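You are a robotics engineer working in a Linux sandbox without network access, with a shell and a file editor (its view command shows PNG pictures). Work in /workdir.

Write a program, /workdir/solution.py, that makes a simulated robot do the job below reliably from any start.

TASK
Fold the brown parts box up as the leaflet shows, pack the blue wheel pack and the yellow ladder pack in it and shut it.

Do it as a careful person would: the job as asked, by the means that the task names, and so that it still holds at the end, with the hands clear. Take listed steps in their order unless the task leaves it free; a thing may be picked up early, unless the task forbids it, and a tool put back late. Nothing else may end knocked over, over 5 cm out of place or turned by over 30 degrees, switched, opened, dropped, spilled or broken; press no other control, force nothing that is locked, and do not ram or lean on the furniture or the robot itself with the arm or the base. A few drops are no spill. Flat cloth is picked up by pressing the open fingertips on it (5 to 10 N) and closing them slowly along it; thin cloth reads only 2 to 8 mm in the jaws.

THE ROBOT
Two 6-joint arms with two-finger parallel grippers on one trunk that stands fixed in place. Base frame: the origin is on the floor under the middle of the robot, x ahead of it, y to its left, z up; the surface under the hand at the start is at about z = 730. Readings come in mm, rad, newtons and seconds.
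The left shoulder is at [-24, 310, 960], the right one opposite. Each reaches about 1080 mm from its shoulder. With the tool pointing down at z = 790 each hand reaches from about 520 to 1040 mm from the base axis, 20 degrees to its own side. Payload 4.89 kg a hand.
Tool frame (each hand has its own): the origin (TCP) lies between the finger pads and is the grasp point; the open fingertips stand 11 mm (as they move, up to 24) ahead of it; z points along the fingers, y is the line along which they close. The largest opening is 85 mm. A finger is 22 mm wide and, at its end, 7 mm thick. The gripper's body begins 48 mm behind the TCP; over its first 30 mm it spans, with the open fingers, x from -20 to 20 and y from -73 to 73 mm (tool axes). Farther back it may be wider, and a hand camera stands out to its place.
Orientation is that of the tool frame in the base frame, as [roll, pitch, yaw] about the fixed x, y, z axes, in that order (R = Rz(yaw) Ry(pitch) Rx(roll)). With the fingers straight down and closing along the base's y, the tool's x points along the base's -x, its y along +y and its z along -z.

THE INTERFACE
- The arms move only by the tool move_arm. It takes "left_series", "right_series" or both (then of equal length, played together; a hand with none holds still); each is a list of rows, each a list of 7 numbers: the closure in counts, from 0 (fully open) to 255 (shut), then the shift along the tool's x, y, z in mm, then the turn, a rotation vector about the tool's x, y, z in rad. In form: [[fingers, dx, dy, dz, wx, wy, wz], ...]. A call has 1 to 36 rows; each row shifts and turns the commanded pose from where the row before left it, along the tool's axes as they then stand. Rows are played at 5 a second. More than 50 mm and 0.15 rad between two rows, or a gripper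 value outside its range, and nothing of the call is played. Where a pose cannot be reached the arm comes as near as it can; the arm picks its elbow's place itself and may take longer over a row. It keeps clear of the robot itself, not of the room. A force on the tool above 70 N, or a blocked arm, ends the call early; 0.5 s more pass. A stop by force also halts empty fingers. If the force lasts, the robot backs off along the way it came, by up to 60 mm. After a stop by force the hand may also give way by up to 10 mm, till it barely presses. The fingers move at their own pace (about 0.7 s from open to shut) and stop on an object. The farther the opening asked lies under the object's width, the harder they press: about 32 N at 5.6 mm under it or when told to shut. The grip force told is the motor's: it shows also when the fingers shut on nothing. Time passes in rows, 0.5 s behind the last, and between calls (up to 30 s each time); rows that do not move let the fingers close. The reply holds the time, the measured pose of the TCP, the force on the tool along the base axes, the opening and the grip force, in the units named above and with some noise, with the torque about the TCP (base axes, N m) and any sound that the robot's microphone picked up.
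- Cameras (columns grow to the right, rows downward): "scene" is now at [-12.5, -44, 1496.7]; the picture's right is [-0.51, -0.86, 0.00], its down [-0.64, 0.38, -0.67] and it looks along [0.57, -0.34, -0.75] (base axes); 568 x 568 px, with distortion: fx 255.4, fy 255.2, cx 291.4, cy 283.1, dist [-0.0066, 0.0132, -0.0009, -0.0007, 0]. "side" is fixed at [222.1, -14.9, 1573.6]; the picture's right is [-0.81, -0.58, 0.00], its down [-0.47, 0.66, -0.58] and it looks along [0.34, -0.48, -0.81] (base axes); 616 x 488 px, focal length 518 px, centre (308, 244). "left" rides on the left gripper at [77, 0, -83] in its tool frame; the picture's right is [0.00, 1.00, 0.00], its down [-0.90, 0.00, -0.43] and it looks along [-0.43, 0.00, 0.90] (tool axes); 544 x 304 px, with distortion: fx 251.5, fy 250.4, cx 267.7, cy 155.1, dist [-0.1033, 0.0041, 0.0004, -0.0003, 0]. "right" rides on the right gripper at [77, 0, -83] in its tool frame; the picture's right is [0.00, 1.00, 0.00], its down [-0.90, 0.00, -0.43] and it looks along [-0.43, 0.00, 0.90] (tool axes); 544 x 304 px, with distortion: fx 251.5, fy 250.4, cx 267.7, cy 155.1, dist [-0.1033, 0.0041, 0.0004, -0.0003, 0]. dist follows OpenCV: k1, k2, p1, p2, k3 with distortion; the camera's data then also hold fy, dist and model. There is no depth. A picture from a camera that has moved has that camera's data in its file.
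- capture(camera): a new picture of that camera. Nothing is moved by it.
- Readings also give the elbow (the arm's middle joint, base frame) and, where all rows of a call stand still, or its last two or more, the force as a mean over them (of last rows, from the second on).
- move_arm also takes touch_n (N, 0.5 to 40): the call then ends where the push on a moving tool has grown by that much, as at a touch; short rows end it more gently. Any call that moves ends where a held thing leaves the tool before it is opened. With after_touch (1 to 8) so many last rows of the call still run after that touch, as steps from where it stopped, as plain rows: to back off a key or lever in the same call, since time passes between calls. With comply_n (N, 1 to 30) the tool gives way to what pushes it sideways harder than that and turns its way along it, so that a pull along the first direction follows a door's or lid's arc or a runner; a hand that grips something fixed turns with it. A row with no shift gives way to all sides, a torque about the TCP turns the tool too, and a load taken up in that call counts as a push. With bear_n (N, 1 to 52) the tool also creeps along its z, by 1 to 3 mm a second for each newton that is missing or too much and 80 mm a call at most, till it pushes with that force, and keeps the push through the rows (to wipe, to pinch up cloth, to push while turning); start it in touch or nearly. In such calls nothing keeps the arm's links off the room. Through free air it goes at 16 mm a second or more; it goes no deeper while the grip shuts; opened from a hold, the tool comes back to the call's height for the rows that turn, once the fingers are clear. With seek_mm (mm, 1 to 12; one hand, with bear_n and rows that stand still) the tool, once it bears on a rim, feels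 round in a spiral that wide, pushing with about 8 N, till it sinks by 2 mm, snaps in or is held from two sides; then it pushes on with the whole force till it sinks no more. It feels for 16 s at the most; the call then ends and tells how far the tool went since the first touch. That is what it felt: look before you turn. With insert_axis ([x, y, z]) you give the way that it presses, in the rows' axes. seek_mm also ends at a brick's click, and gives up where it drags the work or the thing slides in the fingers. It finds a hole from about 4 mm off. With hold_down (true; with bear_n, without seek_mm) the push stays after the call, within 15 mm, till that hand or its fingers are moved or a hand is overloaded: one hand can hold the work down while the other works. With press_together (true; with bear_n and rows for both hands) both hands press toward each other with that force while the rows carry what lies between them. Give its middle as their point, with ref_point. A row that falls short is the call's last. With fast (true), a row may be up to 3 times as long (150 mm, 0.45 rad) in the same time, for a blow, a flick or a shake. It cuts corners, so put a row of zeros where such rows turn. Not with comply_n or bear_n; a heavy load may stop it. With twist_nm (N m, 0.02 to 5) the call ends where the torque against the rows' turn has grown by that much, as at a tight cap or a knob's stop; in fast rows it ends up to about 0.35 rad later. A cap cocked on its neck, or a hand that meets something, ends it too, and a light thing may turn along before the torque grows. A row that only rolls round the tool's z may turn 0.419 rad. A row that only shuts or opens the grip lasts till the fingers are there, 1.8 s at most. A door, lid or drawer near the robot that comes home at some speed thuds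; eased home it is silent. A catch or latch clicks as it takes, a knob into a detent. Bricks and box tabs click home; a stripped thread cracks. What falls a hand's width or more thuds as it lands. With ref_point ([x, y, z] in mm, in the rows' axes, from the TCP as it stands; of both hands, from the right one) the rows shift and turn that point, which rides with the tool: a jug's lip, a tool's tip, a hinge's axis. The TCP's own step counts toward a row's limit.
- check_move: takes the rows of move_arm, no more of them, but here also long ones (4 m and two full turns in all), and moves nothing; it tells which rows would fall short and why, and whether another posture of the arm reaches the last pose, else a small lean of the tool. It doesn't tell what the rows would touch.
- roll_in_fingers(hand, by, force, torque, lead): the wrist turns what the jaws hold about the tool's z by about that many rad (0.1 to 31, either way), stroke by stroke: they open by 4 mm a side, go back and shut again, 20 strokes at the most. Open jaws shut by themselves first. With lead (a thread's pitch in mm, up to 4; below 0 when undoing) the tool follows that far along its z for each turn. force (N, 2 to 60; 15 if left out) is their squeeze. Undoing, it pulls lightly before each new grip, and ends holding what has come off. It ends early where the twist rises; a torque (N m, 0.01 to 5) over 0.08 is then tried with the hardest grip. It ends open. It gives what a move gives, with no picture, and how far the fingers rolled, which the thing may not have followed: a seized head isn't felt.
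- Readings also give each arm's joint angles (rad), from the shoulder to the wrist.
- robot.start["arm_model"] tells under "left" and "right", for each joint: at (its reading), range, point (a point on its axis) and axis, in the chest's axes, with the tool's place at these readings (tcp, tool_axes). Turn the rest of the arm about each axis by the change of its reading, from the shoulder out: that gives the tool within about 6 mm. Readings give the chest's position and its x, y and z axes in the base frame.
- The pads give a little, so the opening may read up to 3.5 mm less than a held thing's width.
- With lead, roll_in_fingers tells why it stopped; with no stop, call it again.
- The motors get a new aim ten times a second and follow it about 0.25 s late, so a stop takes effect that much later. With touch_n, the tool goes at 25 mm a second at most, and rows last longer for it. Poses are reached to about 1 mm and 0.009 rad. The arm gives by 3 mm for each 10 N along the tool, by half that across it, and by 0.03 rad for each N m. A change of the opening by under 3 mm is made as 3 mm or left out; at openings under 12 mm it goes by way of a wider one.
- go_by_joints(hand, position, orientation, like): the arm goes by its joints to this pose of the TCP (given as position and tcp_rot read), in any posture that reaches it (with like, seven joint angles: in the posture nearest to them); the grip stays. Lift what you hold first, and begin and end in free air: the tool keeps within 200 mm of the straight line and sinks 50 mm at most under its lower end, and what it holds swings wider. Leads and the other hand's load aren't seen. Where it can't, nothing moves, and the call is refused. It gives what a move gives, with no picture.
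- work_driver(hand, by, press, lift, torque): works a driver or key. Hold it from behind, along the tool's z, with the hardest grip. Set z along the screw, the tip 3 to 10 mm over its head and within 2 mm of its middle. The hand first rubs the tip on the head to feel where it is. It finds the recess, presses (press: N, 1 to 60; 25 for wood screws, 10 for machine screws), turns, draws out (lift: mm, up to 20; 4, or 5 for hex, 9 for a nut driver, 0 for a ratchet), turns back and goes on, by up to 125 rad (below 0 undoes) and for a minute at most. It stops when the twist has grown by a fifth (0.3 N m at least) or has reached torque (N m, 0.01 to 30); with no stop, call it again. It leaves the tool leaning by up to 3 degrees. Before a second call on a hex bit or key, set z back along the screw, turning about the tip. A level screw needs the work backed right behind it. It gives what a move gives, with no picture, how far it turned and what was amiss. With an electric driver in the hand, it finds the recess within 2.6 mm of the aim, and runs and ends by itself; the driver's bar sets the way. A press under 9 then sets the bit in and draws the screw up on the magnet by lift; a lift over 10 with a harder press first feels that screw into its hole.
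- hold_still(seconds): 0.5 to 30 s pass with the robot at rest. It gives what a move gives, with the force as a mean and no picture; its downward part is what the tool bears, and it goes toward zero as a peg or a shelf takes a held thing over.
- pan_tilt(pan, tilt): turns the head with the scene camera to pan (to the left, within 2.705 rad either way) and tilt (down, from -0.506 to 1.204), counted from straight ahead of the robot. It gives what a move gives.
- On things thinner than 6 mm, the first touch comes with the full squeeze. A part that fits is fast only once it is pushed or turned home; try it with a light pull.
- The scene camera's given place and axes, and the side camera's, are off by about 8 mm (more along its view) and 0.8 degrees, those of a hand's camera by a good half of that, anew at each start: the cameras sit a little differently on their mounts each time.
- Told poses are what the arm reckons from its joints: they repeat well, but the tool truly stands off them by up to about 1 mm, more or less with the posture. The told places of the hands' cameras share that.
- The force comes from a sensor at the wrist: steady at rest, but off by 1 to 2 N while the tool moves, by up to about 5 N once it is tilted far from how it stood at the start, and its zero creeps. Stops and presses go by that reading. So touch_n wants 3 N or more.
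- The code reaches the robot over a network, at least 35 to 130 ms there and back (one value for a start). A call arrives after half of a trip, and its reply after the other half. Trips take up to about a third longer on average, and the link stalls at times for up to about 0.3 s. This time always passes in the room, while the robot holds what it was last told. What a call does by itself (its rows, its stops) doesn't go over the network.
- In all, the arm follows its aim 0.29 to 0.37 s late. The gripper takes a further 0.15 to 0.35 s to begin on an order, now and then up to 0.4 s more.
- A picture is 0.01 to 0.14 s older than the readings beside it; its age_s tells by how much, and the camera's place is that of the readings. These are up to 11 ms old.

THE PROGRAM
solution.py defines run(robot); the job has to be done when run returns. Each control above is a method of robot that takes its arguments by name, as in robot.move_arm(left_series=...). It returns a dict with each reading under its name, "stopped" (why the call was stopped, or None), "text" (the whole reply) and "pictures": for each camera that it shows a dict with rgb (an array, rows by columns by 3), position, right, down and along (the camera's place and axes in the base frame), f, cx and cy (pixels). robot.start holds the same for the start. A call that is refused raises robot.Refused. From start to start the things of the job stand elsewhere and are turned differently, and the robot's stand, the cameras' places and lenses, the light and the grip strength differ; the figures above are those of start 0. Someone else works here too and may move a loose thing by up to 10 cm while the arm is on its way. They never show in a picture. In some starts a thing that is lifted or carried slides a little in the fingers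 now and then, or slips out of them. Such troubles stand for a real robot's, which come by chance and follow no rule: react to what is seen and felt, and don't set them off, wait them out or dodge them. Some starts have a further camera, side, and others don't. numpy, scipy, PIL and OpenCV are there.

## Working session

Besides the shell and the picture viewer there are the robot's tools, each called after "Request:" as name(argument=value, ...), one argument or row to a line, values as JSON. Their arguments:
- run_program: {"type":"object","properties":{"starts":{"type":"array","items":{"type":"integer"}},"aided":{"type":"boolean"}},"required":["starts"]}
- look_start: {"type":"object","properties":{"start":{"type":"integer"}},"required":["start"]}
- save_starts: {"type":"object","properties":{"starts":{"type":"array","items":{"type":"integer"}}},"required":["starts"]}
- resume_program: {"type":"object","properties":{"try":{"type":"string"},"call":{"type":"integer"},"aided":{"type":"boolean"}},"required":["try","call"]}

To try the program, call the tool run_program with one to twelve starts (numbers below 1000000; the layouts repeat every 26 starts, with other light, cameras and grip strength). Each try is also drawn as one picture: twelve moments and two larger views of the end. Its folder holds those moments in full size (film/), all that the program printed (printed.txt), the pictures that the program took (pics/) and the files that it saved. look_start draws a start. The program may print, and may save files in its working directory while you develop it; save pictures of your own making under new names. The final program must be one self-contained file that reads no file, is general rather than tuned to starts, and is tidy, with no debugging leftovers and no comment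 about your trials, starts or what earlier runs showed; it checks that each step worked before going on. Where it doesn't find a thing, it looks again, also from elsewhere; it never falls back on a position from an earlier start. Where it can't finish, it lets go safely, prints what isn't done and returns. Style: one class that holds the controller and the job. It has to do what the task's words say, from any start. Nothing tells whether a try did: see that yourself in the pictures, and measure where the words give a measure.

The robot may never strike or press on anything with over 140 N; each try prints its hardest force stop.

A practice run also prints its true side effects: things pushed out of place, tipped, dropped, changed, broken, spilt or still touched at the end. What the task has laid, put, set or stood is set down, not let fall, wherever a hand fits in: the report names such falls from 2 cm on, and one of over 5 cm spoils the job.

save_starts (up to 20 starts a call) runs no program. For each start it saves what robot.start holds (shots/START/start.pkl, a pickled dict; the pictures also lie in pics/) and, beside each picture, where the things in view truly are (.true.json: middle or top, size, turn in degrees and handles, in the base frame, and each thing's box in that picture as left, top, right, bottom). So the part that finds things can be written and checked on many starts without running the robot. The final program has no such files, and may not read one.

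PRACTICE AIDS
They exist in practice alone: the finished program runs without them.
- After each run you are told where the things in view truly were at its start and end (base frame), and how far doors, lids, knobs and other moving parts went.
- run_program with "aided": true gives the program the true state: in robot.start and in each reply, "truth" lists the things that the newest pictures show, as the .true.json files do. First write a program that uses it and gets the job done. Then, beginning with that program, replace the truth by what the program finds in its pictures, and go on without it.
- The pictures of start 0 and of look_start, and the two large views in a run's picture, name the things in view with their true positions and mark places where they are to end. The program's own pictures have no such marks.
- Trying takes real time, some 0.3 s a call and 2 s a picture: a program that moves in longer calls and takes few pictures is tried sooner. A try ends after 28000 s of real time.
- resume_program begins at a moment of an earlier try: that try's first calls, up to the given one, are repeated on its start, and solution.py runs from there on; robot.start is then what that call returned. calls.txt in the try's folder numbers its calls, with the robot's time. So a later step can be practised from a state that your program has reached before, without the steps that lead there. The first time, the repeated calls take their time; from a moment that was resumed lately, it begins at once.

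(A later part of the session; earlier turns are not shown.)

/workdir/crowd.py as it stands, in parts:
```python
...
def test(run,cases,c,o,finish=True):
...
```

Request:
resume_program(
  try="069_start111",
  call=261,
  aided=true,
)

```text
start 111: the program ran to its end; ended at 1176 s after 267 calls; force stops 0; side effects: none; picture: runs/071_start111/film.png
truly, at the start (base frame, mm): brown parts box middle [479.0, -319.0, 731.0], turned -38.0 degrees; blue wheel pack middle [497.0, -554.0, 747.0], turned 0.0 degrees; brown parts box inside top [480.0, -318.0, 733.0], turned -38.0 degrees; yellow ladder pack middle [498.0, -644.0, 747.0], turned 0.0 degrees; brown parts box right front ear middle [507.0, -450.0, 731.0], turned to -0.0 degrees (shut 90.0, open 0.0); brown parts box inner wall middle [396.0, -423.0, 731.0], turned to 0.0 degrees (shut 90.0, open 0.0); brown parts box wall top middle [412.0, -404.0, 731.0], turned to -0.0 degrees (shut 90.0, open 0.0); brown parts box front wall middle [427.0, -384.0, 731.0], turned to -0.0 degrees (shut 90.0, open 0.0); spares project board middle [497.0, -599.0, 734.0], turned 0.0 degrees; brown parts box right side middle [560.0, -383.0, 731.0], turned to 0.0 degrees (shut 90.0, open 0.0); brown parts box left lid wing middle [508.0, -133.0, 731.0], turned to 0.0 degrees (shut 90.0, open 0.0); brown parts box left back ear middle [449.0, -190.0, 731.0], turned to 0.0 degrees (shut 90.0, open 0.0); brown parts box left front ear middle [345.0, -322.0, 731.0], turned to -0.0 degrees (shut 90.0, open 0.0); brown parts box lid flap middle [625.0, -135.0, 731.0], turned to 0.0 degrees (shut 90.0, open 0.0); brown parts box lid middle [579.0, -192.0, 731.0], turned to -0.0 degrees (shut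 90.0, open 0.0); brown parts box right back ear middle [611.0, -318.0, 731.0], turned to 0.0 degrees (shut 90.0, open 0.0)
truly, at the end (base frame, mm): brown parts box middle [497.0, -58.0, 731.0], turned -87.0 degrees; blue wheel pack middle [475.0, -63.0, 741.0], turned 95.0 degrees; brown parts box inside top [499.0, -58.0, 733.0], turned -87.0 degrees; yellow ladder pack middle [521.0, -58.0, 741.0], turned 93.0 degrees; brown parts box lid middle [640.0, -51.0, 789.0], turned to -0.3 degrees (shut 90.0, open 0.0); brown parts box left lid wing middle [629.0, 25.0, 804.0], turned to 91.4 degrees (shut 90.0, open 0.0); brown parts box lid flap middle [686.0, -48.0, 839.0], turned to 55.7 degrees (shut 90.0, open 0.0); brown parts box right lid wing middle [637.0, -128.0, 803.0], turned to 91.1 degrees (shut 90.0, open 0.0); brown parts box left back ear middle [554.0, 2.0, 753.0], turned to 85.0 degrees (shut 90.0, open 0.0); brown parts box back wall middle [576.0, -54.0, 744.0], turned to 35.5 degrees (shut 90.0, open 0.0); brown parts box right back ear middle [560.0, -112.0, 753.0], turned to 84.9 degrees (shut 90.0, open 0.0); brown parts box wall top middle [439.0, -62.0, 775.0], turned to 81.4 degrees (shut 90.0, open 0.0); brown parts box left side middle [493.0, 23.0, 753.0], turned to 89.4 degrees (shut 90.0, open 0.0); brown parts box right side middle [502.0, -140.0, 753.0], turned to 89.9 degrees (shut 90.0, open 0.0); brown parts box inner wall middle [442.0, -61.0, 754.0], turned to 97.5 degrees (shut 90.0, open 0.0); brown parts box front wall middle [435.0, -62.0, 753.0], turned to 89.4 degrees (shut 90.0, open 0.0)
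truly, parts that move: brown parts box right front ear turns from 90 (shut) to 0 (open) degrees: -0 at the start, -78.8 to 141.3 on the way, 89.5 at the end; brown parts box inner wall turns from 90 (shut) to 0 (open) degrees: 0 at the start, 0 to 109.3 on the way, 97.5 at the end; brown parts box wall top turns from 90 (shut) to 0 (open) degrees: -0 at the start, -0 to 96.8 on the way, 81.4 at the end; brown parts box front wall turns from 90 (shut) to 0 (open) degrees: -0 at the start, -0 to 91.4 on the way, 89.4 at the end; brown parts box right side turns from 90 (shut) to 0 (open) degrees: 0 at the start, 0 to 161.1 on the way, 89.9 at the end; brown parts box left lid wing turns from 90 (shut) to 0 (open) degrees: 0 at the start, 0 to 172 on the way, 91.4 at the end; brown parts box left back ear turns from 90 (shut) to 0 (open) degrees: 0 at the start, -77.6 to 163.3 on the way, 85 at the end; brown parts box left front ear turns from 90 (shut) to 0 (open) degrees: -0 at the start, -77.6 to 145.9 on the way, 89.5 at the end
(0, 0, 0) set: along -1 gap -0 turn 0 z 747 747
  now along -1 gap -0 turn 0 z 747 747 crowded
  pick yellow 64 True 34
  now along -0 gap 26 turn 1 z 747 747 free
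(-26, 5, 11) set: along -20 gap 3 turn 4 z 747 747
  now along -20 gap 3 turn 4 z 747 747 crowded
  pick yellow 50 True 34
  now along -21 gap 30 turn 4 z 747 745 free
(12, 5, 0) set: along 13 gap 1 turn 0 z 747 745
  now along 13 gap 1 turn 0 z 747 745 crowded
  pick yellow -58 True 36
  now along 12 gap 27 turn 0 z 747 738 free
(0, 8, -8) set: along -3 gap 5 turn -6 z 747 738
  pick yellow 64 True 34
  pick blue 0.0 True 46
  pick yellow 0.0 True 34
b[  5 -21  11] y2 t0 y[ 2 25 11] y0 t0
```

```bash
cd /workdir; cat > solution.py <<'E'
import sys; sys.path.insert(0,'/workdir')
from crowd import *
run=test('067_start54',[(0,2,0)],'yellow','blue')
E
```

```text
(no output)
```

Request:
resume_program(
  try="067_start54",
  call=253,
  aided=true,
)

```text
start 54: the program crashed; ended at 658 s after 10 calls; force stops 0; side effects: none; picture: runs/072_start54/film.png
truly, at the start (base frame, mm): brown parts box middle [623.0, 39.0, 731.0], turned -123.0 degrees; blue wheel pack middle [1068.0, -160.0, 747.0], turned -98.0 degrees; brown parts box inside top [624.0, 39.0, 733.0], turned -123.0 degrees; yellow ladder pack middle [979.0, -146.0, 747.0], turned -98.0 degrees; brown parts box left front ear middle [608.0, 172.0, 731.0], turned to -0.0 degrees (shut 90.0, open 0.0); brown parts box left side middle [679.0, 126.0, 731.0], turned to 0.0 degrees (shut 90.0, open 0.0); brown parts box right back ear middle [636.0, -92.0, 731.0], turned to 0.0 degrees (shut 90.0, open 0.0); brown parts box right lid wing middle [709.0, -128.0, 731.0], turned to 0.0 degrees (shut 90.0, open 0.0); brown parts box front wall middle [553.0, 85.0, 731.0], turned to -0.0 degrees (shut 90.0, open 0.0); brown parts box wall top middle [532.0, 99.0, 731.0],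 turned to -0.0 degrees (shut 90.0, open 0.0); brown parts box right side middle [566.0, -47.0, 731.0], turned to 0.0 degrees (shut 90.0, open 0.0); brown parts box inner wall middle [512.0, 112.0, 731.0], turned to 0.0 degrees (shut 90.0, open 0.0); brown parts box left back ear middle [748.0, 80.0, 731.0], turned to 0.0 degrees (shut 90.0, open 0.0); brown parts box right front ear middle [495.0, 0.0, 731.0], turned to -0.0 degrees (shut 90.0, open 0.0); brown parts box back wall middle [693.0, -6.0, 731.0], turned to -0.0 degrees (shut 90.0, open 0.0); brown parts box left lid wing middle [811.0, 27.0, 731.0], turned to 0.0 degrees (shut 90.0, open 0.0)
truly, at the end (base frame, mm): brown parts box middle [587.0, 126.0, 731.0], turned -83.0 degrees; blue wheel pack middle [1068.0, -160.0, 747.0], turned -98.0 degrees; brown parts box inside top [589.0, 126.0, 733.0], turned -83.0 degrees; yellow ladder pack middle [997.0, -149.0, 747.0], turned -97.0 degrees; spares project board middle [1023.0, -153.0, 734.0], turned -98.0 degrees; brown parts box right lid wing middle [731.0, 67.0, 804.0], turned to 90.6 degrees (shut 90.0, open 0.0); brown parts box lid flap middle [773.0, 150.0, 840.0], turned to 56.6 degrees (shut 90.0, open 0.0); brown parts box lid middle [728.0, 144.0, 790.0], turned to -0.1 degrees (shut 90.0, open 0.0); parts box leaflet middle [1107.0, 210.0, 863.0], turned -59.0 degrees; brown parts box right back ear middle [654.0, 77.0, 753.0], turned to 85.4 degrees (shut 90.0, open 0.0); brown parts box left side middle [577.0, 207.0, 753.0], turned to 89.5 degrees (shut 90.0, open 0.0); brown parts box left front ear middle [522.0, 173.0, 753.0], turned to 89.5 degrees (shut 90.0, open 0.0); brown parts box left lid wing middle [712.0, 219.0, 804.0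], turned to 91.0 degrees (shut 90.0, open 0.0); brown parts box back wall middle [666.0, 136.0, 744.0], turned to 35.9 degrees (shut 90.0, open 0.0); brown parts box right side middle [598.0, 45.0, 753.0], turned to 90.2 degrees (shut 90.0, open 0.0); brown parts box left back ear middle [640.0, 191.0, 753.0], turned to 84.4 degrees (shut 90.0, open 0.0)
truly, parts that move: brown parts box left front ear turns from 90 (shut) to 0 (open) degrees: -0 at the start, -78 to 147.3 on the way, 89.5 at the end; brown parts box left side turns from 90 (shut) to 0 (open) degrees: 0 at the start, 0 to 160.7 on the way, 89.5 at the end; brown parts box right back ear turns from 90 (shut) to 0 (open) degrees: 0 at the start, -77.9 to 158.2 on the way, 85.4 at the end; brown parts box right lid wing turns from 90 (shut) to 0 (open) degrees: 0 at the start, 0 to 171 on the way, 90.6 at the end; brown parts box front wall turns from 90 (shut) to 0 (open) degrees: -0 at the start, -0 to 91.9 on the way, 89.4 at the end; brown parts box wall top turns from 90 (shut) to 0 (open) degrees: -0 at the start, -0 to 96.9 on the way, 81.2 at the end; brown parts box right side turns from 90 (shut) to 0 (open) degrees: 0 at the start, 0 to 160.7 on the way, 90.2 at the end; brown parts box inner wall turns from 90 (shut) to 0 (open) degrees: 0 at the start, 0 to 107.3 on the way, 97.7 at the end
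  ! 263 t658  ['right hand out of reach, approached as far as the arm can: row 8 (row 8: joint 3 at its end (1 is at the shoulder); shor']
Traceback (most recent call last):
  File "/workdir/crowd.py", line 29, in f
    s.pick_up=pu; arrange(s,c,o,*case); s.pick_up=spy; s.pull_nearer=spy2; print(case,'set:',rel(s,c,o))
                  ~~~~~~~^^^^^^^^^^^^^
  File "/workdir/crowd.py", line 19, in arrange
    s.peer(hand,place_of(b),250); shove(s,hand,c,o,gap); s.peer(hand,place_of(b),250); s.packs={k:true(s,k) for k in PACKS}
                                  ~~~~~^^^^^^^^^^^^^^^^
  File "/workdir/crowd.py", line 12, in shove
    s.travel(hand,p,over=60); s.play({hand:s.shifted(hand,(by+6)*v)},step=3,rest=2); s.play({hand:[s.shifted(hand,-5*v),s.shifted(hand,40*Z)]},step=5)
                              ~~~~~~^^^^^^^^^^^^^^^^^^^^^^^^^^^^^^^^^^^^^^^^^^^^^^^
  File "/workdir/job.py", line 435, in play
    raise RuntimeError(f"the {hand} hand can't reach")
RuntimeError: the right hand can't reach
```

```bash
cd /workdir && cat > solution.py <<'E'
import sys; sys.path.insert(0,'/workdir')
from crowd import *
run=test('067_start74',[(0,2,0),(20,4,8)],'yellow','blue')
E
```

```text
(no output)
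```

Request:
resume_program(
  try="067_start74",
  call=255,
  aided=true,
)

```text
start 74: the program crashed; ended at 660 s after 17 calls; force stops 0; side effects: none; picture: runs/073_start74/film.png
truly, at the start (base frame, mm): brown parts box middle [778.0, 45.0, 731.0], turned 7.0 degrees; blue wheel pack middle [1011.0, -258.0, 747.0], turned -156.0 degrees; brown parts box inside top [778.0, 46.0, 733.0], turned 7.0 degrees; yellow ladder pack middle [974.0, -176.0, 747.0], turned -156.0 degrees; brown parts box left back ear middle [667.0, 115.0, 731.0], turned to 0.0 degrees (shut 90.0, open 0.0); brown parts box left lid wing middle [667.0, 197.0, 731.0], turned to 0.0 degrees (shut 90.0, open 0.0); brown parts box left side middle [676.0, 33.0, 731.0], turned to 0.0 degrees (shut 90.0, open 0.0); brown parts box lid middle [760.0, 205.0, 731.0], turned to -0.0 degrees (shut 90.0, open 0.0); brown parts box back wall middle [769.0, 127.0, 731.0], turned to -0.0 degrees (shut 90.0, open 0.0); brown parts box left front ear middle [686.0, -52.0, 731.0], turned to -0.0 degrees (shut 90.0, open 0.0); brown parts box lid flap middle [751.0, 278.0, 731.0], turned to 0.0 degrees (shut 90.0, open 0.0); brown parts box front wall middle [788.0, -38.0, 731.0], turned to -0.0 degrees (shut 90.0, open 0.0); brown parts box right lid wing middle [851.0, 218.0, 731.0], turned to 0.0 degrees (shut 90.0, open 0.0); brown parts box wall top middle [791.0, -63.0, 731.0], turned to -0.0 degrees (shut 90.0, open 0.0); brown parts box right back ear middle [871.0, 139.0, 731.0], turned to 0.0 degrees (shut 90.0, open 0.0); brown parts box inner wall middle [794.0, -87.0, 731.0], turned to 0.0 degrees (shut 90.0, open 0.0)
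truly, at the end (base frame, mm): brown parts box middle [607.0, 121.0, 731.0], turned -86.0 degrees; blue wheel pack middle [1013.0, -261.0, 747.0], turned -155.0 degrees; brown parts box inside top [609.0, 121.0, 733.0], turned -86.0 degrees; yellow ladder pack middle [1002.0, -222.0, 747.0], turned -155.0 degrees; spares project board middle [992.0, -217.0, 734.0], turned -156.0 degrees; brown parts box right lid wing middle [748.0, 53.0, 804.0], turned to 90.4 degrees (shut 90.0, open 0.0); brown parts box lid flap middle [798.0, 133.0, 839.0], turned to 48.2 degrees (shut 90.0, open 0.0); brown parts box left side middle [602.0, 202.0, 753.0], turned to 90.0 degrees (shut 90.0, open 0.0); brown parts box left front ear middle [546.0, 171.0, 753.0], turned to 89.5 degrees (shut 90.0, open 0.0); brown parts box lid middle [750.0, 130.0, 789.0], turned to -0.4 degrees (shut 90.0, open 0.0); brown parts box left lid wing middle [738.0, 206.0, 804.0], turned to 91.0 degrees (shut 90.0, open 0.0); brown parts box right back ear middle [671.0, 68.0, 753.0], turned to 85.3 degrees (shut 90.0, open 0.0); brown parts box left back ear middle [664.0, 182.0, 753.0], turned to 85.2 degrees (shut 90.0, open 0.0); brown parts box wall top middle [549.0, 117.0, 775.0], turned to 81.1 degrees (shut 90.0, open 0.0)
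truly, parts that move: brown parts box left back ear turns from 90 (shut) to 0 (open) degrees: 0 at the start, -77.9 to 159.9 on the way, 85.2 at the end; brown parts box left lid wing turns from 90 (shut) to 0 (open) degrees: 0 at the start, 0 to 172 on the way, 91 at the end; brown parts box left side turns from 90 (shut) to 0 (open) degrees: 0 at the start, 0 to 160.7 on the way, 90 at the end; brown parts box lid turns from 90 (shut) to 0 (open) degrees: -0 at the start, -0.4 to 1.2 on the way, -0.4 at the end; brown parts box back wall turns from 90 (shut) to 0 (open) degrees: -0 at the start, -0.9 to 91.1 on the way, 35.6 at the end; brown parts box left front ear turns from 90 (shut) to 0 (open) degrees: -0 at the start, -78 to 140.1 on the way, 89.5 at the end; brown parts box lid flap turns from 90 (shut) to 0 (open) degrees: 0 at the start, 0 to 100.6 on the way, 48.2 at the end; brown parts box front wall turns from 90 (shut) to 0 (open) degrees: -0 at the start, -0 to 90.6 on the way, 89.4 at the end
  ! 272 t660 travel:494 peer:563  ['right hand out of reach, approached as far as the arm can: row 3 (row 3: joint 3 at its end (1 is at the shoulder); shor']
Traceback (most recent call last):
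  File "/workdir/crowd.py", line 29, in f
    s.pick_up=pu; arrange(s,c,o,*case); s.pick_up=spy; s.pull_nearer=spy2; print(case,'set:',rel(s,c,o))
                  ~~~~~~~^^^^^^^^^^^^^
  File "/workdir/crowd.py", line 19, in arrange
    s.peer(hand,place_of(b),250); shove(s,hand,c,o,gap); s.peer(hand,place_of(b),250); s.packs={k:true(s,k) for k in PACKS}
                                                         ~~~~~~^^^^^^^^^^^^^^^^^^^^^^
  File "/workdir/job.py", line 563, in peer
    self.travel(hand, first_in_reach(hand, poses))
    ~~~~~~~~~~~^^^^^^^^^^^^^^^^^^^^^^^^^^^^^^^^^^^
  File "/workdir/job.py", line 494, in travel
    self.play({hand: path + [raised(goal, descent)]}, step=45, turn=0.145)
    ~~~~~~~~~^^^^^^^^^^^^^^^^^^^^^^^^^^^^^^^^^^^^^^^^^^^^^^^^^^^^^^^^^^^^^
  File "/workdir/job.py", line 435, in play
    raise RuntimeError(f"the {hand} hand can't reach")
RuntimeError: the right hand can't reach
```

```bash
cd /workdir && wc -l job.py && sed -n 1,420p job.py
```

```text
1284 job.py
"""Folds the brown parts box up, packs the blue and the yellow pack in it and shuts it.

Lengths are in mm, angles in degrees. A pose is (TCP position, tool axes, opening).
The box's frame has its origin under the middle of its floor, y toward the lid and x to the right.
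The box is known as a dict of x, y, z, yaw and the angle by which each panel is folded up.
"""
import contextlib
import itertools
import re

import cv2
import numpy as np
from scipy.optimize import least_squares
from scipy.spatial.transform import Rotation

HANDS = ("left", "right")
SIDE = {"left": -1, "right": 1}
OTHER = {"left": "right", "right": "left"}
ARM_BASE = {"left": np.array([60.0, 420.0, 960.0]), "right": np.array([60.0, -420.0, 960.0])}
HAND_CAMERA = np.array([77.0, 0.0, -83.0])
X, Y, Z = np.eye(3)
TABLE_Z = 730.0
CARD = 3.0
PACKS = {"blue": (100.0, 46.0, 17.0), "yellow": (120.0, 34.0, 17.0)}
CELL = 5.0
GRID = np.stack(np.meshgrid(np.arange(100, 1400, CELL), np.arange(-1100, 900, CELL)), -1)


# ---------------------------------------------------------------- geometry

def vec(*values):
    return np.array(values, float)


def unit(v):
    return v / np.linalg.norm(v)


def rot(axis, angle):
    return Rotation.from_rotvec(np.radians(angle) * np.asarray(axis, float)).as_matrix()


def heading(angle):
    return vec(np.cos(np.radians(angle)), np.sin(np.radians(angle)), 0)


def rising(angle):
    """The direction that rises by this angle from the box's y axis."""
    return np.roll(heading(angle), 1)


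def bearing(v):
    return np.degrees(np.arctan2(v[1], v[0]))


def wrap(angle):
    return (angle + 180) % 360 - 180


def place_of(thing):
    return vec(thing["x"], thing["y"], thing["z"])


def mirrored(*half):
    return [*half, *[(-x, y) for x, y in half]]


def prism(outline, height):
    return np.array([(x, y, z) for z in (0, height) for x, y in outline], float)


def blank_panels():
    """For each panel: the panel it hangs on, a point of its crease, where it points to, its corners."""
    panels = {
        "floor": (None, (0, 61.5), 270, mirrored((81.5, -61.5), (81.5, 61.5))),
        "front wall": ("floor", (0, -61.5), 270, mirrored((82, -61.5), (82, -104.6))),
        "wall top": ("front wall", (0, -104.6), 270, mirrored((80, -104.6), (80, -111.4))),
        "inner wall": ("wall top", (0, -111.4), 270, mirrored((79, -111.4), (76, -151))),
        "back wall": ("floor", (0, 61.5), 90, mirrored((82, 61.5), (82, 104.9))),
        "lid": ("back wall", (0, 104.9), 90, mirrored((77.5, 104.9), (77.5, 217.6))),
        "flap": ("lid", (0, 217.6), 90, mirrored((71, 217.6), (60, 253))),
    }
    for hand, k in SIDE.items():
        for name, parent, (x, y), out, outline in (
                ("side", "floor", (81.5, 0), 90 - 90 * k,
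                 ((81.5, -58.3), (125, -58.3), (125, 58.3), (81.5, 58.3))),
                ("front ear", f"{hand} side", (100, -58.3), 270,
                 ((85, -58.3), (123, -58.3), (123, -93), (114, -113), (85, -113))),
                ("back ear", f"{hand} side", (100, 58.3), 90,
                 ((85, 58.3), (123, 58.3), (123, 90), (113, 109), (85, 109))),
                ("wing", "lid", (77.5, 175), 90 - 90 * k,
                 ((77.5, 110), (95, 120), (106, 133), (112, 150), (112, 199), (77.5, 211)))):
            panels[f"{hand} {name}"] = parent, (k * x, y), out, [(k * u, v) for u, v in outline]
    return {name: (parent, vec(*crease, CARD / 2), heading(out - 90), prism(outline, CARD))
            for name, (parent, crease, out, outline) in panels.items()}


PANELS = blank_panels()


def box_shape(box):
    """The corners of every panel. The angles of floor and back wall both count from the table."""
    frames, solids = {None: (rot(Z, box["yaw"]), place_of(box))}, []
    for name, (parent, crease, axis, corners) in PANELS.items():
        turn = rot(axis, box.get(name, 0) + (box.get("floor", 0) if name == "back wall" else 0))
        r, p = frames[parent]
        r, p = frames[name] = r @ turn, p + r @ (crease - turn @ crease)
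        solids.append(p + corners @ r.T)
    return solids


def pack_axes(pack):
    return rot(Z, pack["yaw"]) @ rot(Y, pack["pitch"])


def settled(pack, least=12):
    """The pack without a slope that is too small to be told from level."""
    return pack if abs(pack["pitch"]) > least else {**pack, "pitch": 0.0}


def pack_shape(pack):
    length, width, height = PACKS[pack["colour"]]
    corners = prism(mirrored((length / 2, width / 2), (length / 2, -width / 2)), height) - Z * height / 2
    return [place_of(pack) + corners @ pack_axes(pack).T]


# ---------------------------------------------------------------- poses

def tip_depth(opening):
    """How far the fingertips stand ahead of the TCP."""
    return 11 + 0.92 * (np.sqrt(57.15 ** 2 - (opening / 2 - 4.9) ** 2) - 43.04)


def tool_axes(camera, lean=0.0, toward=0.0):
    """Fingers down with the hand's camera on one heading, then the hand leant toward another."""
    return rot(heading(toward + 90), lean) @ rot(Z, camera) @ np.diag([1.0, -1.0, -1.0])


def tip_pose(point, axes, opening=0.0, at=(0.0, 0.0)):
    """The pose that puts the fingertips, or the spot `at` on their end face, on a point."""
    return point - axes @ vec(*at, tip_depth(opening)), axes, opening


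def box_pose(box, point, camera, lean=0.0, toward=0.0, opening=0.0, at=(0.0, 0.0)):
    """A fingertip pose given in the box's frame."""
    axes = tool_axes(camera + box["yaw"], lean, toward + box["yaw"])
    return tip_pose(place_of(box) + rot(Z, box["yaw"]) @ np.asarray(point, float), axes, opening, at)


def view_pose(point, camera, lean, distance, opening=0.0):
    """The pose from which the hand's camera has a point well clear of the fingers."""
    axes = tool_axes(camera, lean, camera)
    return point + distance * rot(heading(camera + 90), lean + 15) @ Z - axes @ HAND_CAMERA, axes, opening


def raised(pose, by, opening=None):
    return pose[0] + by * Z, pose[1], pose[2] if opening is None else opening


def spin(r0, r1):
    return Rotation.from_matrix(r0.T @ r1).as_rotvec()


def between(a, b, t):
    return a[0] + t * (b[0] - a[0]), a[1] @ Rotation.from_rotvec(t * spin(a[1], b[1])).as_matrix(), b[2]


def row(a, b):
    closure = 255.0 if b[2] <= 0 else float(np.clip((85.2 - b[2]) / 0.3365, 0, 255))
    return [closure, *map(float, a[1].T @ (b[0] - a[0])), *map(float, spin(a[1], b[1]))]


def wrist(hand, position, along):
    """The axis of the wrist's middle joint, and the way from the shoulder to the wrist in the arm's plane."""
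    centre = position - 242 * along - ARM_BASE[hand]
    sideways = heading(bearing(centre) + 90 - SIDE[hand] * np.degrees(np.arcsin(min(1, 134 / np.hypot(*centre[:2])))))
    axis = unit(np.cross(along, sideways))
    link = centre - 100 * axis
    return axis, link - sideways * (link @ sideways)


def wrist_roll(hand, pose):
    axis = wrist(hand, pose[0], pose[1][:, 2])[0]
    return bearing((-axis @ pose[1][:, 0], axis @ pose[1][:, 1]))


def spare_reach(hand, pose):
    """How far the wrist is from the end of the arm's reach, from its own shoulder and from the trunk."""
    stretch = wrist(hand, pose[0], pose[1][:, 2])[1]
    return min(808 - np.linalg.norm(stretch), np.hypot(*stretch[:2]) - 155, (pose[0] - 242 * pose[1][:, 2])[0] - 145)


def first_in_reach(hand, poses):
    """The first of the poses that is in reach, else the one that is nearest to it."""
    return max(poses, key=lambda pose: min(5, spare_reach(hand, pose)))


def reachable(hand, pose):
    return spare_reach(hand, pose) > 5 and abs(wrist_roll(hand, pose)) < 165


# ---------------------------------------------------------------- pictures

def grown(mask, size):
    return cv2.dilate(mask.astype(np.uint8), np.ones((size, size), np.uint8)) > 0


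def shrunk(mask, size):
    return ~grown(~mask, size)


def largest(mask):
    count, labels, stats, _ = cv2.connectedComponentsWithStats(mask.astype(np.uint8))
    return labels == 1 + stats[1:, cv2.CC_STAT_AREA].argmax() if count > 1 else mask


def drawn(hulls, size):
    mask = np.zeros(size, np.uint8)
    for hull in hulls:
        cv2.fillConvexPoly(mask, np.round(np.clip(hull, -3000, 3000) * 16).astype(np.int32), 1, shift=4)
    return mask > 0


def filled(mask):
    return drawn([cv2.convexHull(cv2.findNonZero(mask.astype(np.uint8)))[:, 0]] if mask.any() else [], mask.shape)


def read_picture(picture):
    """Undistorts a picture and sorts its pixels by their tint against the green table's."""
    lens = np.array([[picture["f"], 0, picture["cx"]], [0, picture.get("fy", picture["f"]), picture["cy"]], [0, 0, 1]])
    rgb = cv2.undistort(np.asarray(picture["rgb"], np.float32), lens, np.array(picture.get("dist", np.zeros(5)), float))
    logs = np.log(cv2.GaussianBlur(rgb, (0, 0), 0.8) + 4)
    red, yellow, lit = logs[..., 0] - logs[..., 1], logs[..., 1] - logs[..., 2], logs.max(2) > np.log(34)
    green = lit & (yellow - red > 0.25) & (red < -0.04) & (yellow > 0.05)
    cast = (np.median(red[green]), np.median(yellow[green])) if green.mean() > 0.02 else (-0.16, 0.24)
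    red, yellow = red - cast[0], yellow - cast[1]
    return {"lens": lens, "position": np.array(picture["position"], float),
            "axes": np.array([picture["right"], picture["down"], picture["along"]], float).T,
            "logs": logs, "lit": lit, "reddish": red > 0.205,
            "chroma": np.exp(logs[..., 1]) * abs(1 - np.exp(0.14 - yellow)),
            "table": lit & (abs(red) < 0.12) & (abs(yellow) < 0.13),
            "card": lit & (abs(red - 0.41) < 0.13) & (abs(yellow - 0.14) < 0.14),
            "blue": lit & (yellow < -0.35) & (red < 0.14),
            "yellow": lit & (yellow > 0.42) & (red > 0.22)}


def remounted(view, mount):
    """The view with its camera shifted (mm) and turned (degrees) along the camera's own axes."""
    return {**view, "position": view["position"] + view["axes"] @ mount[:3], "axes": view["axes"] @ rot(mount[3:], 1)}


def project(view, points):
    seen = (points - view["position"]) @ view["axes"]
    seen[..., 2] = np.maximum(seen[..., 2], 5)
    return ((seen / seen[..., 2:]) @ view["lens"].T)[..., :2]


def outlines(view, solids):
    pixels = np.split(project(view, np.vstack(solids)), np.cumsum([len(s) for s in solids])[:-1])
    return [p[cv2.convexHull(p.astype(np.float32), returnPoints=False)[:, 0]] for p in pixels]


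def outside(points, hulls):
    """The signed distance of points from the union of convex outlines."""
    distances = []
    for hull in hulls:
        edge = np.roll(hull, -1, 0) - hull
        normal = edge[:, ::-1] * (1, -1) / np.maximum(np.hypot(*edge.T), 1e-9)[:, None]
        distances.append((points @ normal.T - (hull * normal).sum(1)).max(1))
    return np.min(distances, 0)


def border(mask, valid):
    points = []
    for dy, dx in ((0, 1), (1, 0)):
        v, u = np.nonzero((mask[dy:, dx:] != mask[:len(mask) - dy, :mask.shape[1] - dx]) & valid[dy:, dx:])
        points.append(np.c_[u + dx / 2, v + dy / 2])
    return np.vstack(points)


def evidence(view, thing, solids):
    """Each pixel's vote for or against the thing, and the points at which its outline shows. Glare has no vote."""
    if "colour" not in thing:
        valid = grown(shrunk(view["card"], 3), 9) & grown(shrunk(view["table"], 3), 9) & shrunk(view["lit"], 3)
        kinds = [grown(shrunk(view["blue"] | view["yellow"], 5), 13), view["card"], view["table"], view["lit"]]
        return np.select(kinds, [0.0, 1.0, -1.0, -0.4]), border(view["reddish"], valid & ~kinds[0])
    near = grown(drawn(outlines(view, solids), view["lit"].shape), 61)
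    coloured = grown(shrunk(view[thing["colour"]], 3), 3) & near
    coloured &= largest(grown(coloured, 13))
    if not coloured.any():
        return -view["lit"].astype(np.float32), np.zeros((0, 2))
    coloured &= view["chroma"] > 0.28 * np.percentile(view["chroma"][coloured], 70)
    whole, level = filled(coloured), view["logs"][..., 2 if thing["colour"] == "blue" else 1]
    glare = grown(shrunk(~whole & (level > np.percentile(level[coloured], 70) + 0.1), 3), 9)
    return whole.astype(np.float32) - (view["lit"] & ~whole & ~glare), border(whole, grown(coloured, 5) & ~glare)


def finger_room(pack, other, along=0.0):
    """How far the other pack is from fingers that come down round this one, at a spot along it."""
    half = PACKS[pack["colour"]][1] / 2
    spots = prism(mirrored(*itertools.product((half + 1, half + 7, half + 13), along + np.linspace(-11, 11, 5))), 0)
    spots = place_of(pack) + spots @ rot(Z, pack["yaw"] - 90).T
    return outside(spots[:, :2], [cv2.convexHull(pack_shape(other)[0][:, :2].astype(np.float32))[:, 0]]).min()


def fit(shape, thing, views, steps, scan=()):
    """Moves a model onto what the views show: first by overlap, then by its outline.

    `steps` names the free figures, each with its scale; those in `scan` are tried at all angles.
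    Gives the thing with `seen`, the count of outline points that it explains, `votes`, the pixels
    for it less those against it, and `clash`, the share of it that the pictures contradict.
    """
    clues, expected = [evidence(view, thing, shape(thing)) for view in views], thing

    def hulls(trial):
        solids = shape(trial)
        return [outlines(view, solids) for view in views]

    def covered(trial):
        return np.concatenate([votes[drawn(h, votes.shape)] for (votes, _), h in zip(clues, hulls(trial))])

    def overlap(trial):
        return covered(trial).sum() - sum(abs(trial[key] - expected[key]) / step for key, step in steps.items())

    def moved(change):
        return {**thing, **{key: thing[key] + step * c for (key, step), c in zip(steps.items(), change)}}

    def misfit(change):
        return np.concatenate([outside(points, h) for points, h in zip(edges, hulls(moved(change)))] + [0.5 * change])

    for size in (8, 4, 2, 1, 0.5):
        for key in scan if size in (2, 1) else ():
            thing = max([thing] + [{**thing, key: angle} for angle in range(-40, 141, 10)], key=overlap)
        best = overlap(thing)
        for _ in range(8):
            before = best
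            for key in steps if size <= 2 else ("x", "y", "yaw"):
                for sign in (1, -1):
                    trial = {**thing, key: thing[key] + sign * size * steps[key]}
                    if (score := overlap(trial)) > best:
                        thing, best = trial, score
                        break
            if best == before:
                break
    edges = [points[abs(outside(points, h)) < 5] for (_, points), h in zip(clues, hulls(thing))]
    result = least_squares(misfit, np.zeros(len(steps)), loss="cauchy", f_scale=0.7, xtol=1e-3, ftol=1e-4, max_nfev=20)
    thing, votes = moved(result.x), covered(moved(result.x))
    return {**thing, "seen": int((abs(result.fun[:-len(steps)]) < 1.5).sum()), "votes": votes.sum(),
            "clash": (votes == -1).sum() / (1 + len(votes))}


def from_above(view, colour, z):
    """Where a colour shows on a level plane, on GRID."""
    pixels = project(view, np.dstack([GRID, np.full(GRID.shape[:2], z)])).astype(np.float32)
    return cv2.remap(view[colour].astype(np.float32), pixels[..., 0], pixels[..., 1], cv2.INTER_LINEAR)


def cells(points):
    index = np.round((np.asarray(points)[..., :2] - GRID[0, 0]) / CELL).astype(int)
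    return index[..., 1].clip(0, GRID.shape[0] - 1), index[..., 0].clip(0, GRID.shape[1] - 1)


def footprint(solids, origin, size):
    """The cells that solids cover, seen from above."""
    return drawn([cv2.convexHull(((s[:, :2] - origin) / CELL).astype(np.float32))[:, 0] for s in solids], size)


def best_match(votes, shape, thing, turns):
    """Where on GRID, and how turned, a flat thing has most votes on it and fewest round it."""
    n, best = int(abs(np.vstack(shape({**thing, "x": 0, "y": 0, "yaw": 0}))[:, :2]).max() / CELL) + 8, (-np.inf, thing)
    votes = cv2.copyMakeBorder(votes.astype(np.float32), n, n, n, n, cv2.BORDER_CONSTANT)
    for yaw in turns:
        solids = shape({**thing, "x": 0, "y": 0, "yaw": yaw})
        mask = footprint(solids, -n * CELL, (2 * n + 1,) * 2)
        score = cv2.matchTemplate(votes, (2.0 * mask - grown(mask, 9)).astype(np.float32), cv2.TM_CCORR) / mask.sum()
        at = np.unravel_index(score.argmax(), score.shape)
        if score[at] > best[0]:
            best = score[at], {**thing, "x": GRID[at][0], "y": GRID[at][1], "yaw": yaw}
    return best


def clearance(mask):
    return CELL * cv2.distanceTransform(mask.astype(np.uint8), cv2.DIST_L2, 5)


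BOX_STEPS = {"x": 2, "y": 2, "yaw": 1}
PACK_STEPS = {"x": 1.5, "y": 1.5, "z": 1.5, "yaw": 1.5, "pitch": 1.5}


class Job:
    """The controller of both arms, and the job."""

    def __init__(self, robot):
        self.robot = robot
        self.state = robot.start
        self.aim = {hand: (*self.measured(hand), 85.0) for hand in HANDS}
        self.pressing = set()
        self.mounts = {camera: np.zeros(6) for camera in (*HANDS, "scene")}
        self.box = {"x": 0.0, "y": 0.0, "z": TABLE_Z, "yaw": 0.0, **dict.fromkeys(PANELS, 0.0)}
        self.packs = {colour: None for colour in PACKS}
        self.packed = []
        self.clicks = 0
        self.table = self.from_edge = self.from_things = self.work_place = None

    # ------------------------------------------------------------ moving

    def measured(self, hand):
        return (np.array(self.state[hand + "_position"], float),
                Rotation.from_euler("xyz", self.state[hand + "_tcp_rot"]).as_matrix())

    def play(self, paths, step=35.0, turn=0.12, rest=0, **options):
        """Takes each hand through its poses. False if a touch that was asked for ended the move."""
        paths = {hand: path if isinstance(path, list) else [path] for hand, path in paths.items()}
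        track = {hand: [self.aim[hand]] for hand in paths}
        for i in range(max(map(len, paths.values()))):
            legs = {hand: (track[hand][-1], path[min(i, len(path) - 1)]) for hand, path in paths.items()}
            n = max(int(max(np.linalg.norm(b[0] - a[0]) / step, np.linalg.norm(spin(a[1], b[1])) / turn) - 1e-6) + 1
                    for a, b in legs.values())
            for hand, (a, b) in legs.items():
                track[hand] += [between(a, b, (k + 1) / n) for k in range(n)]
```

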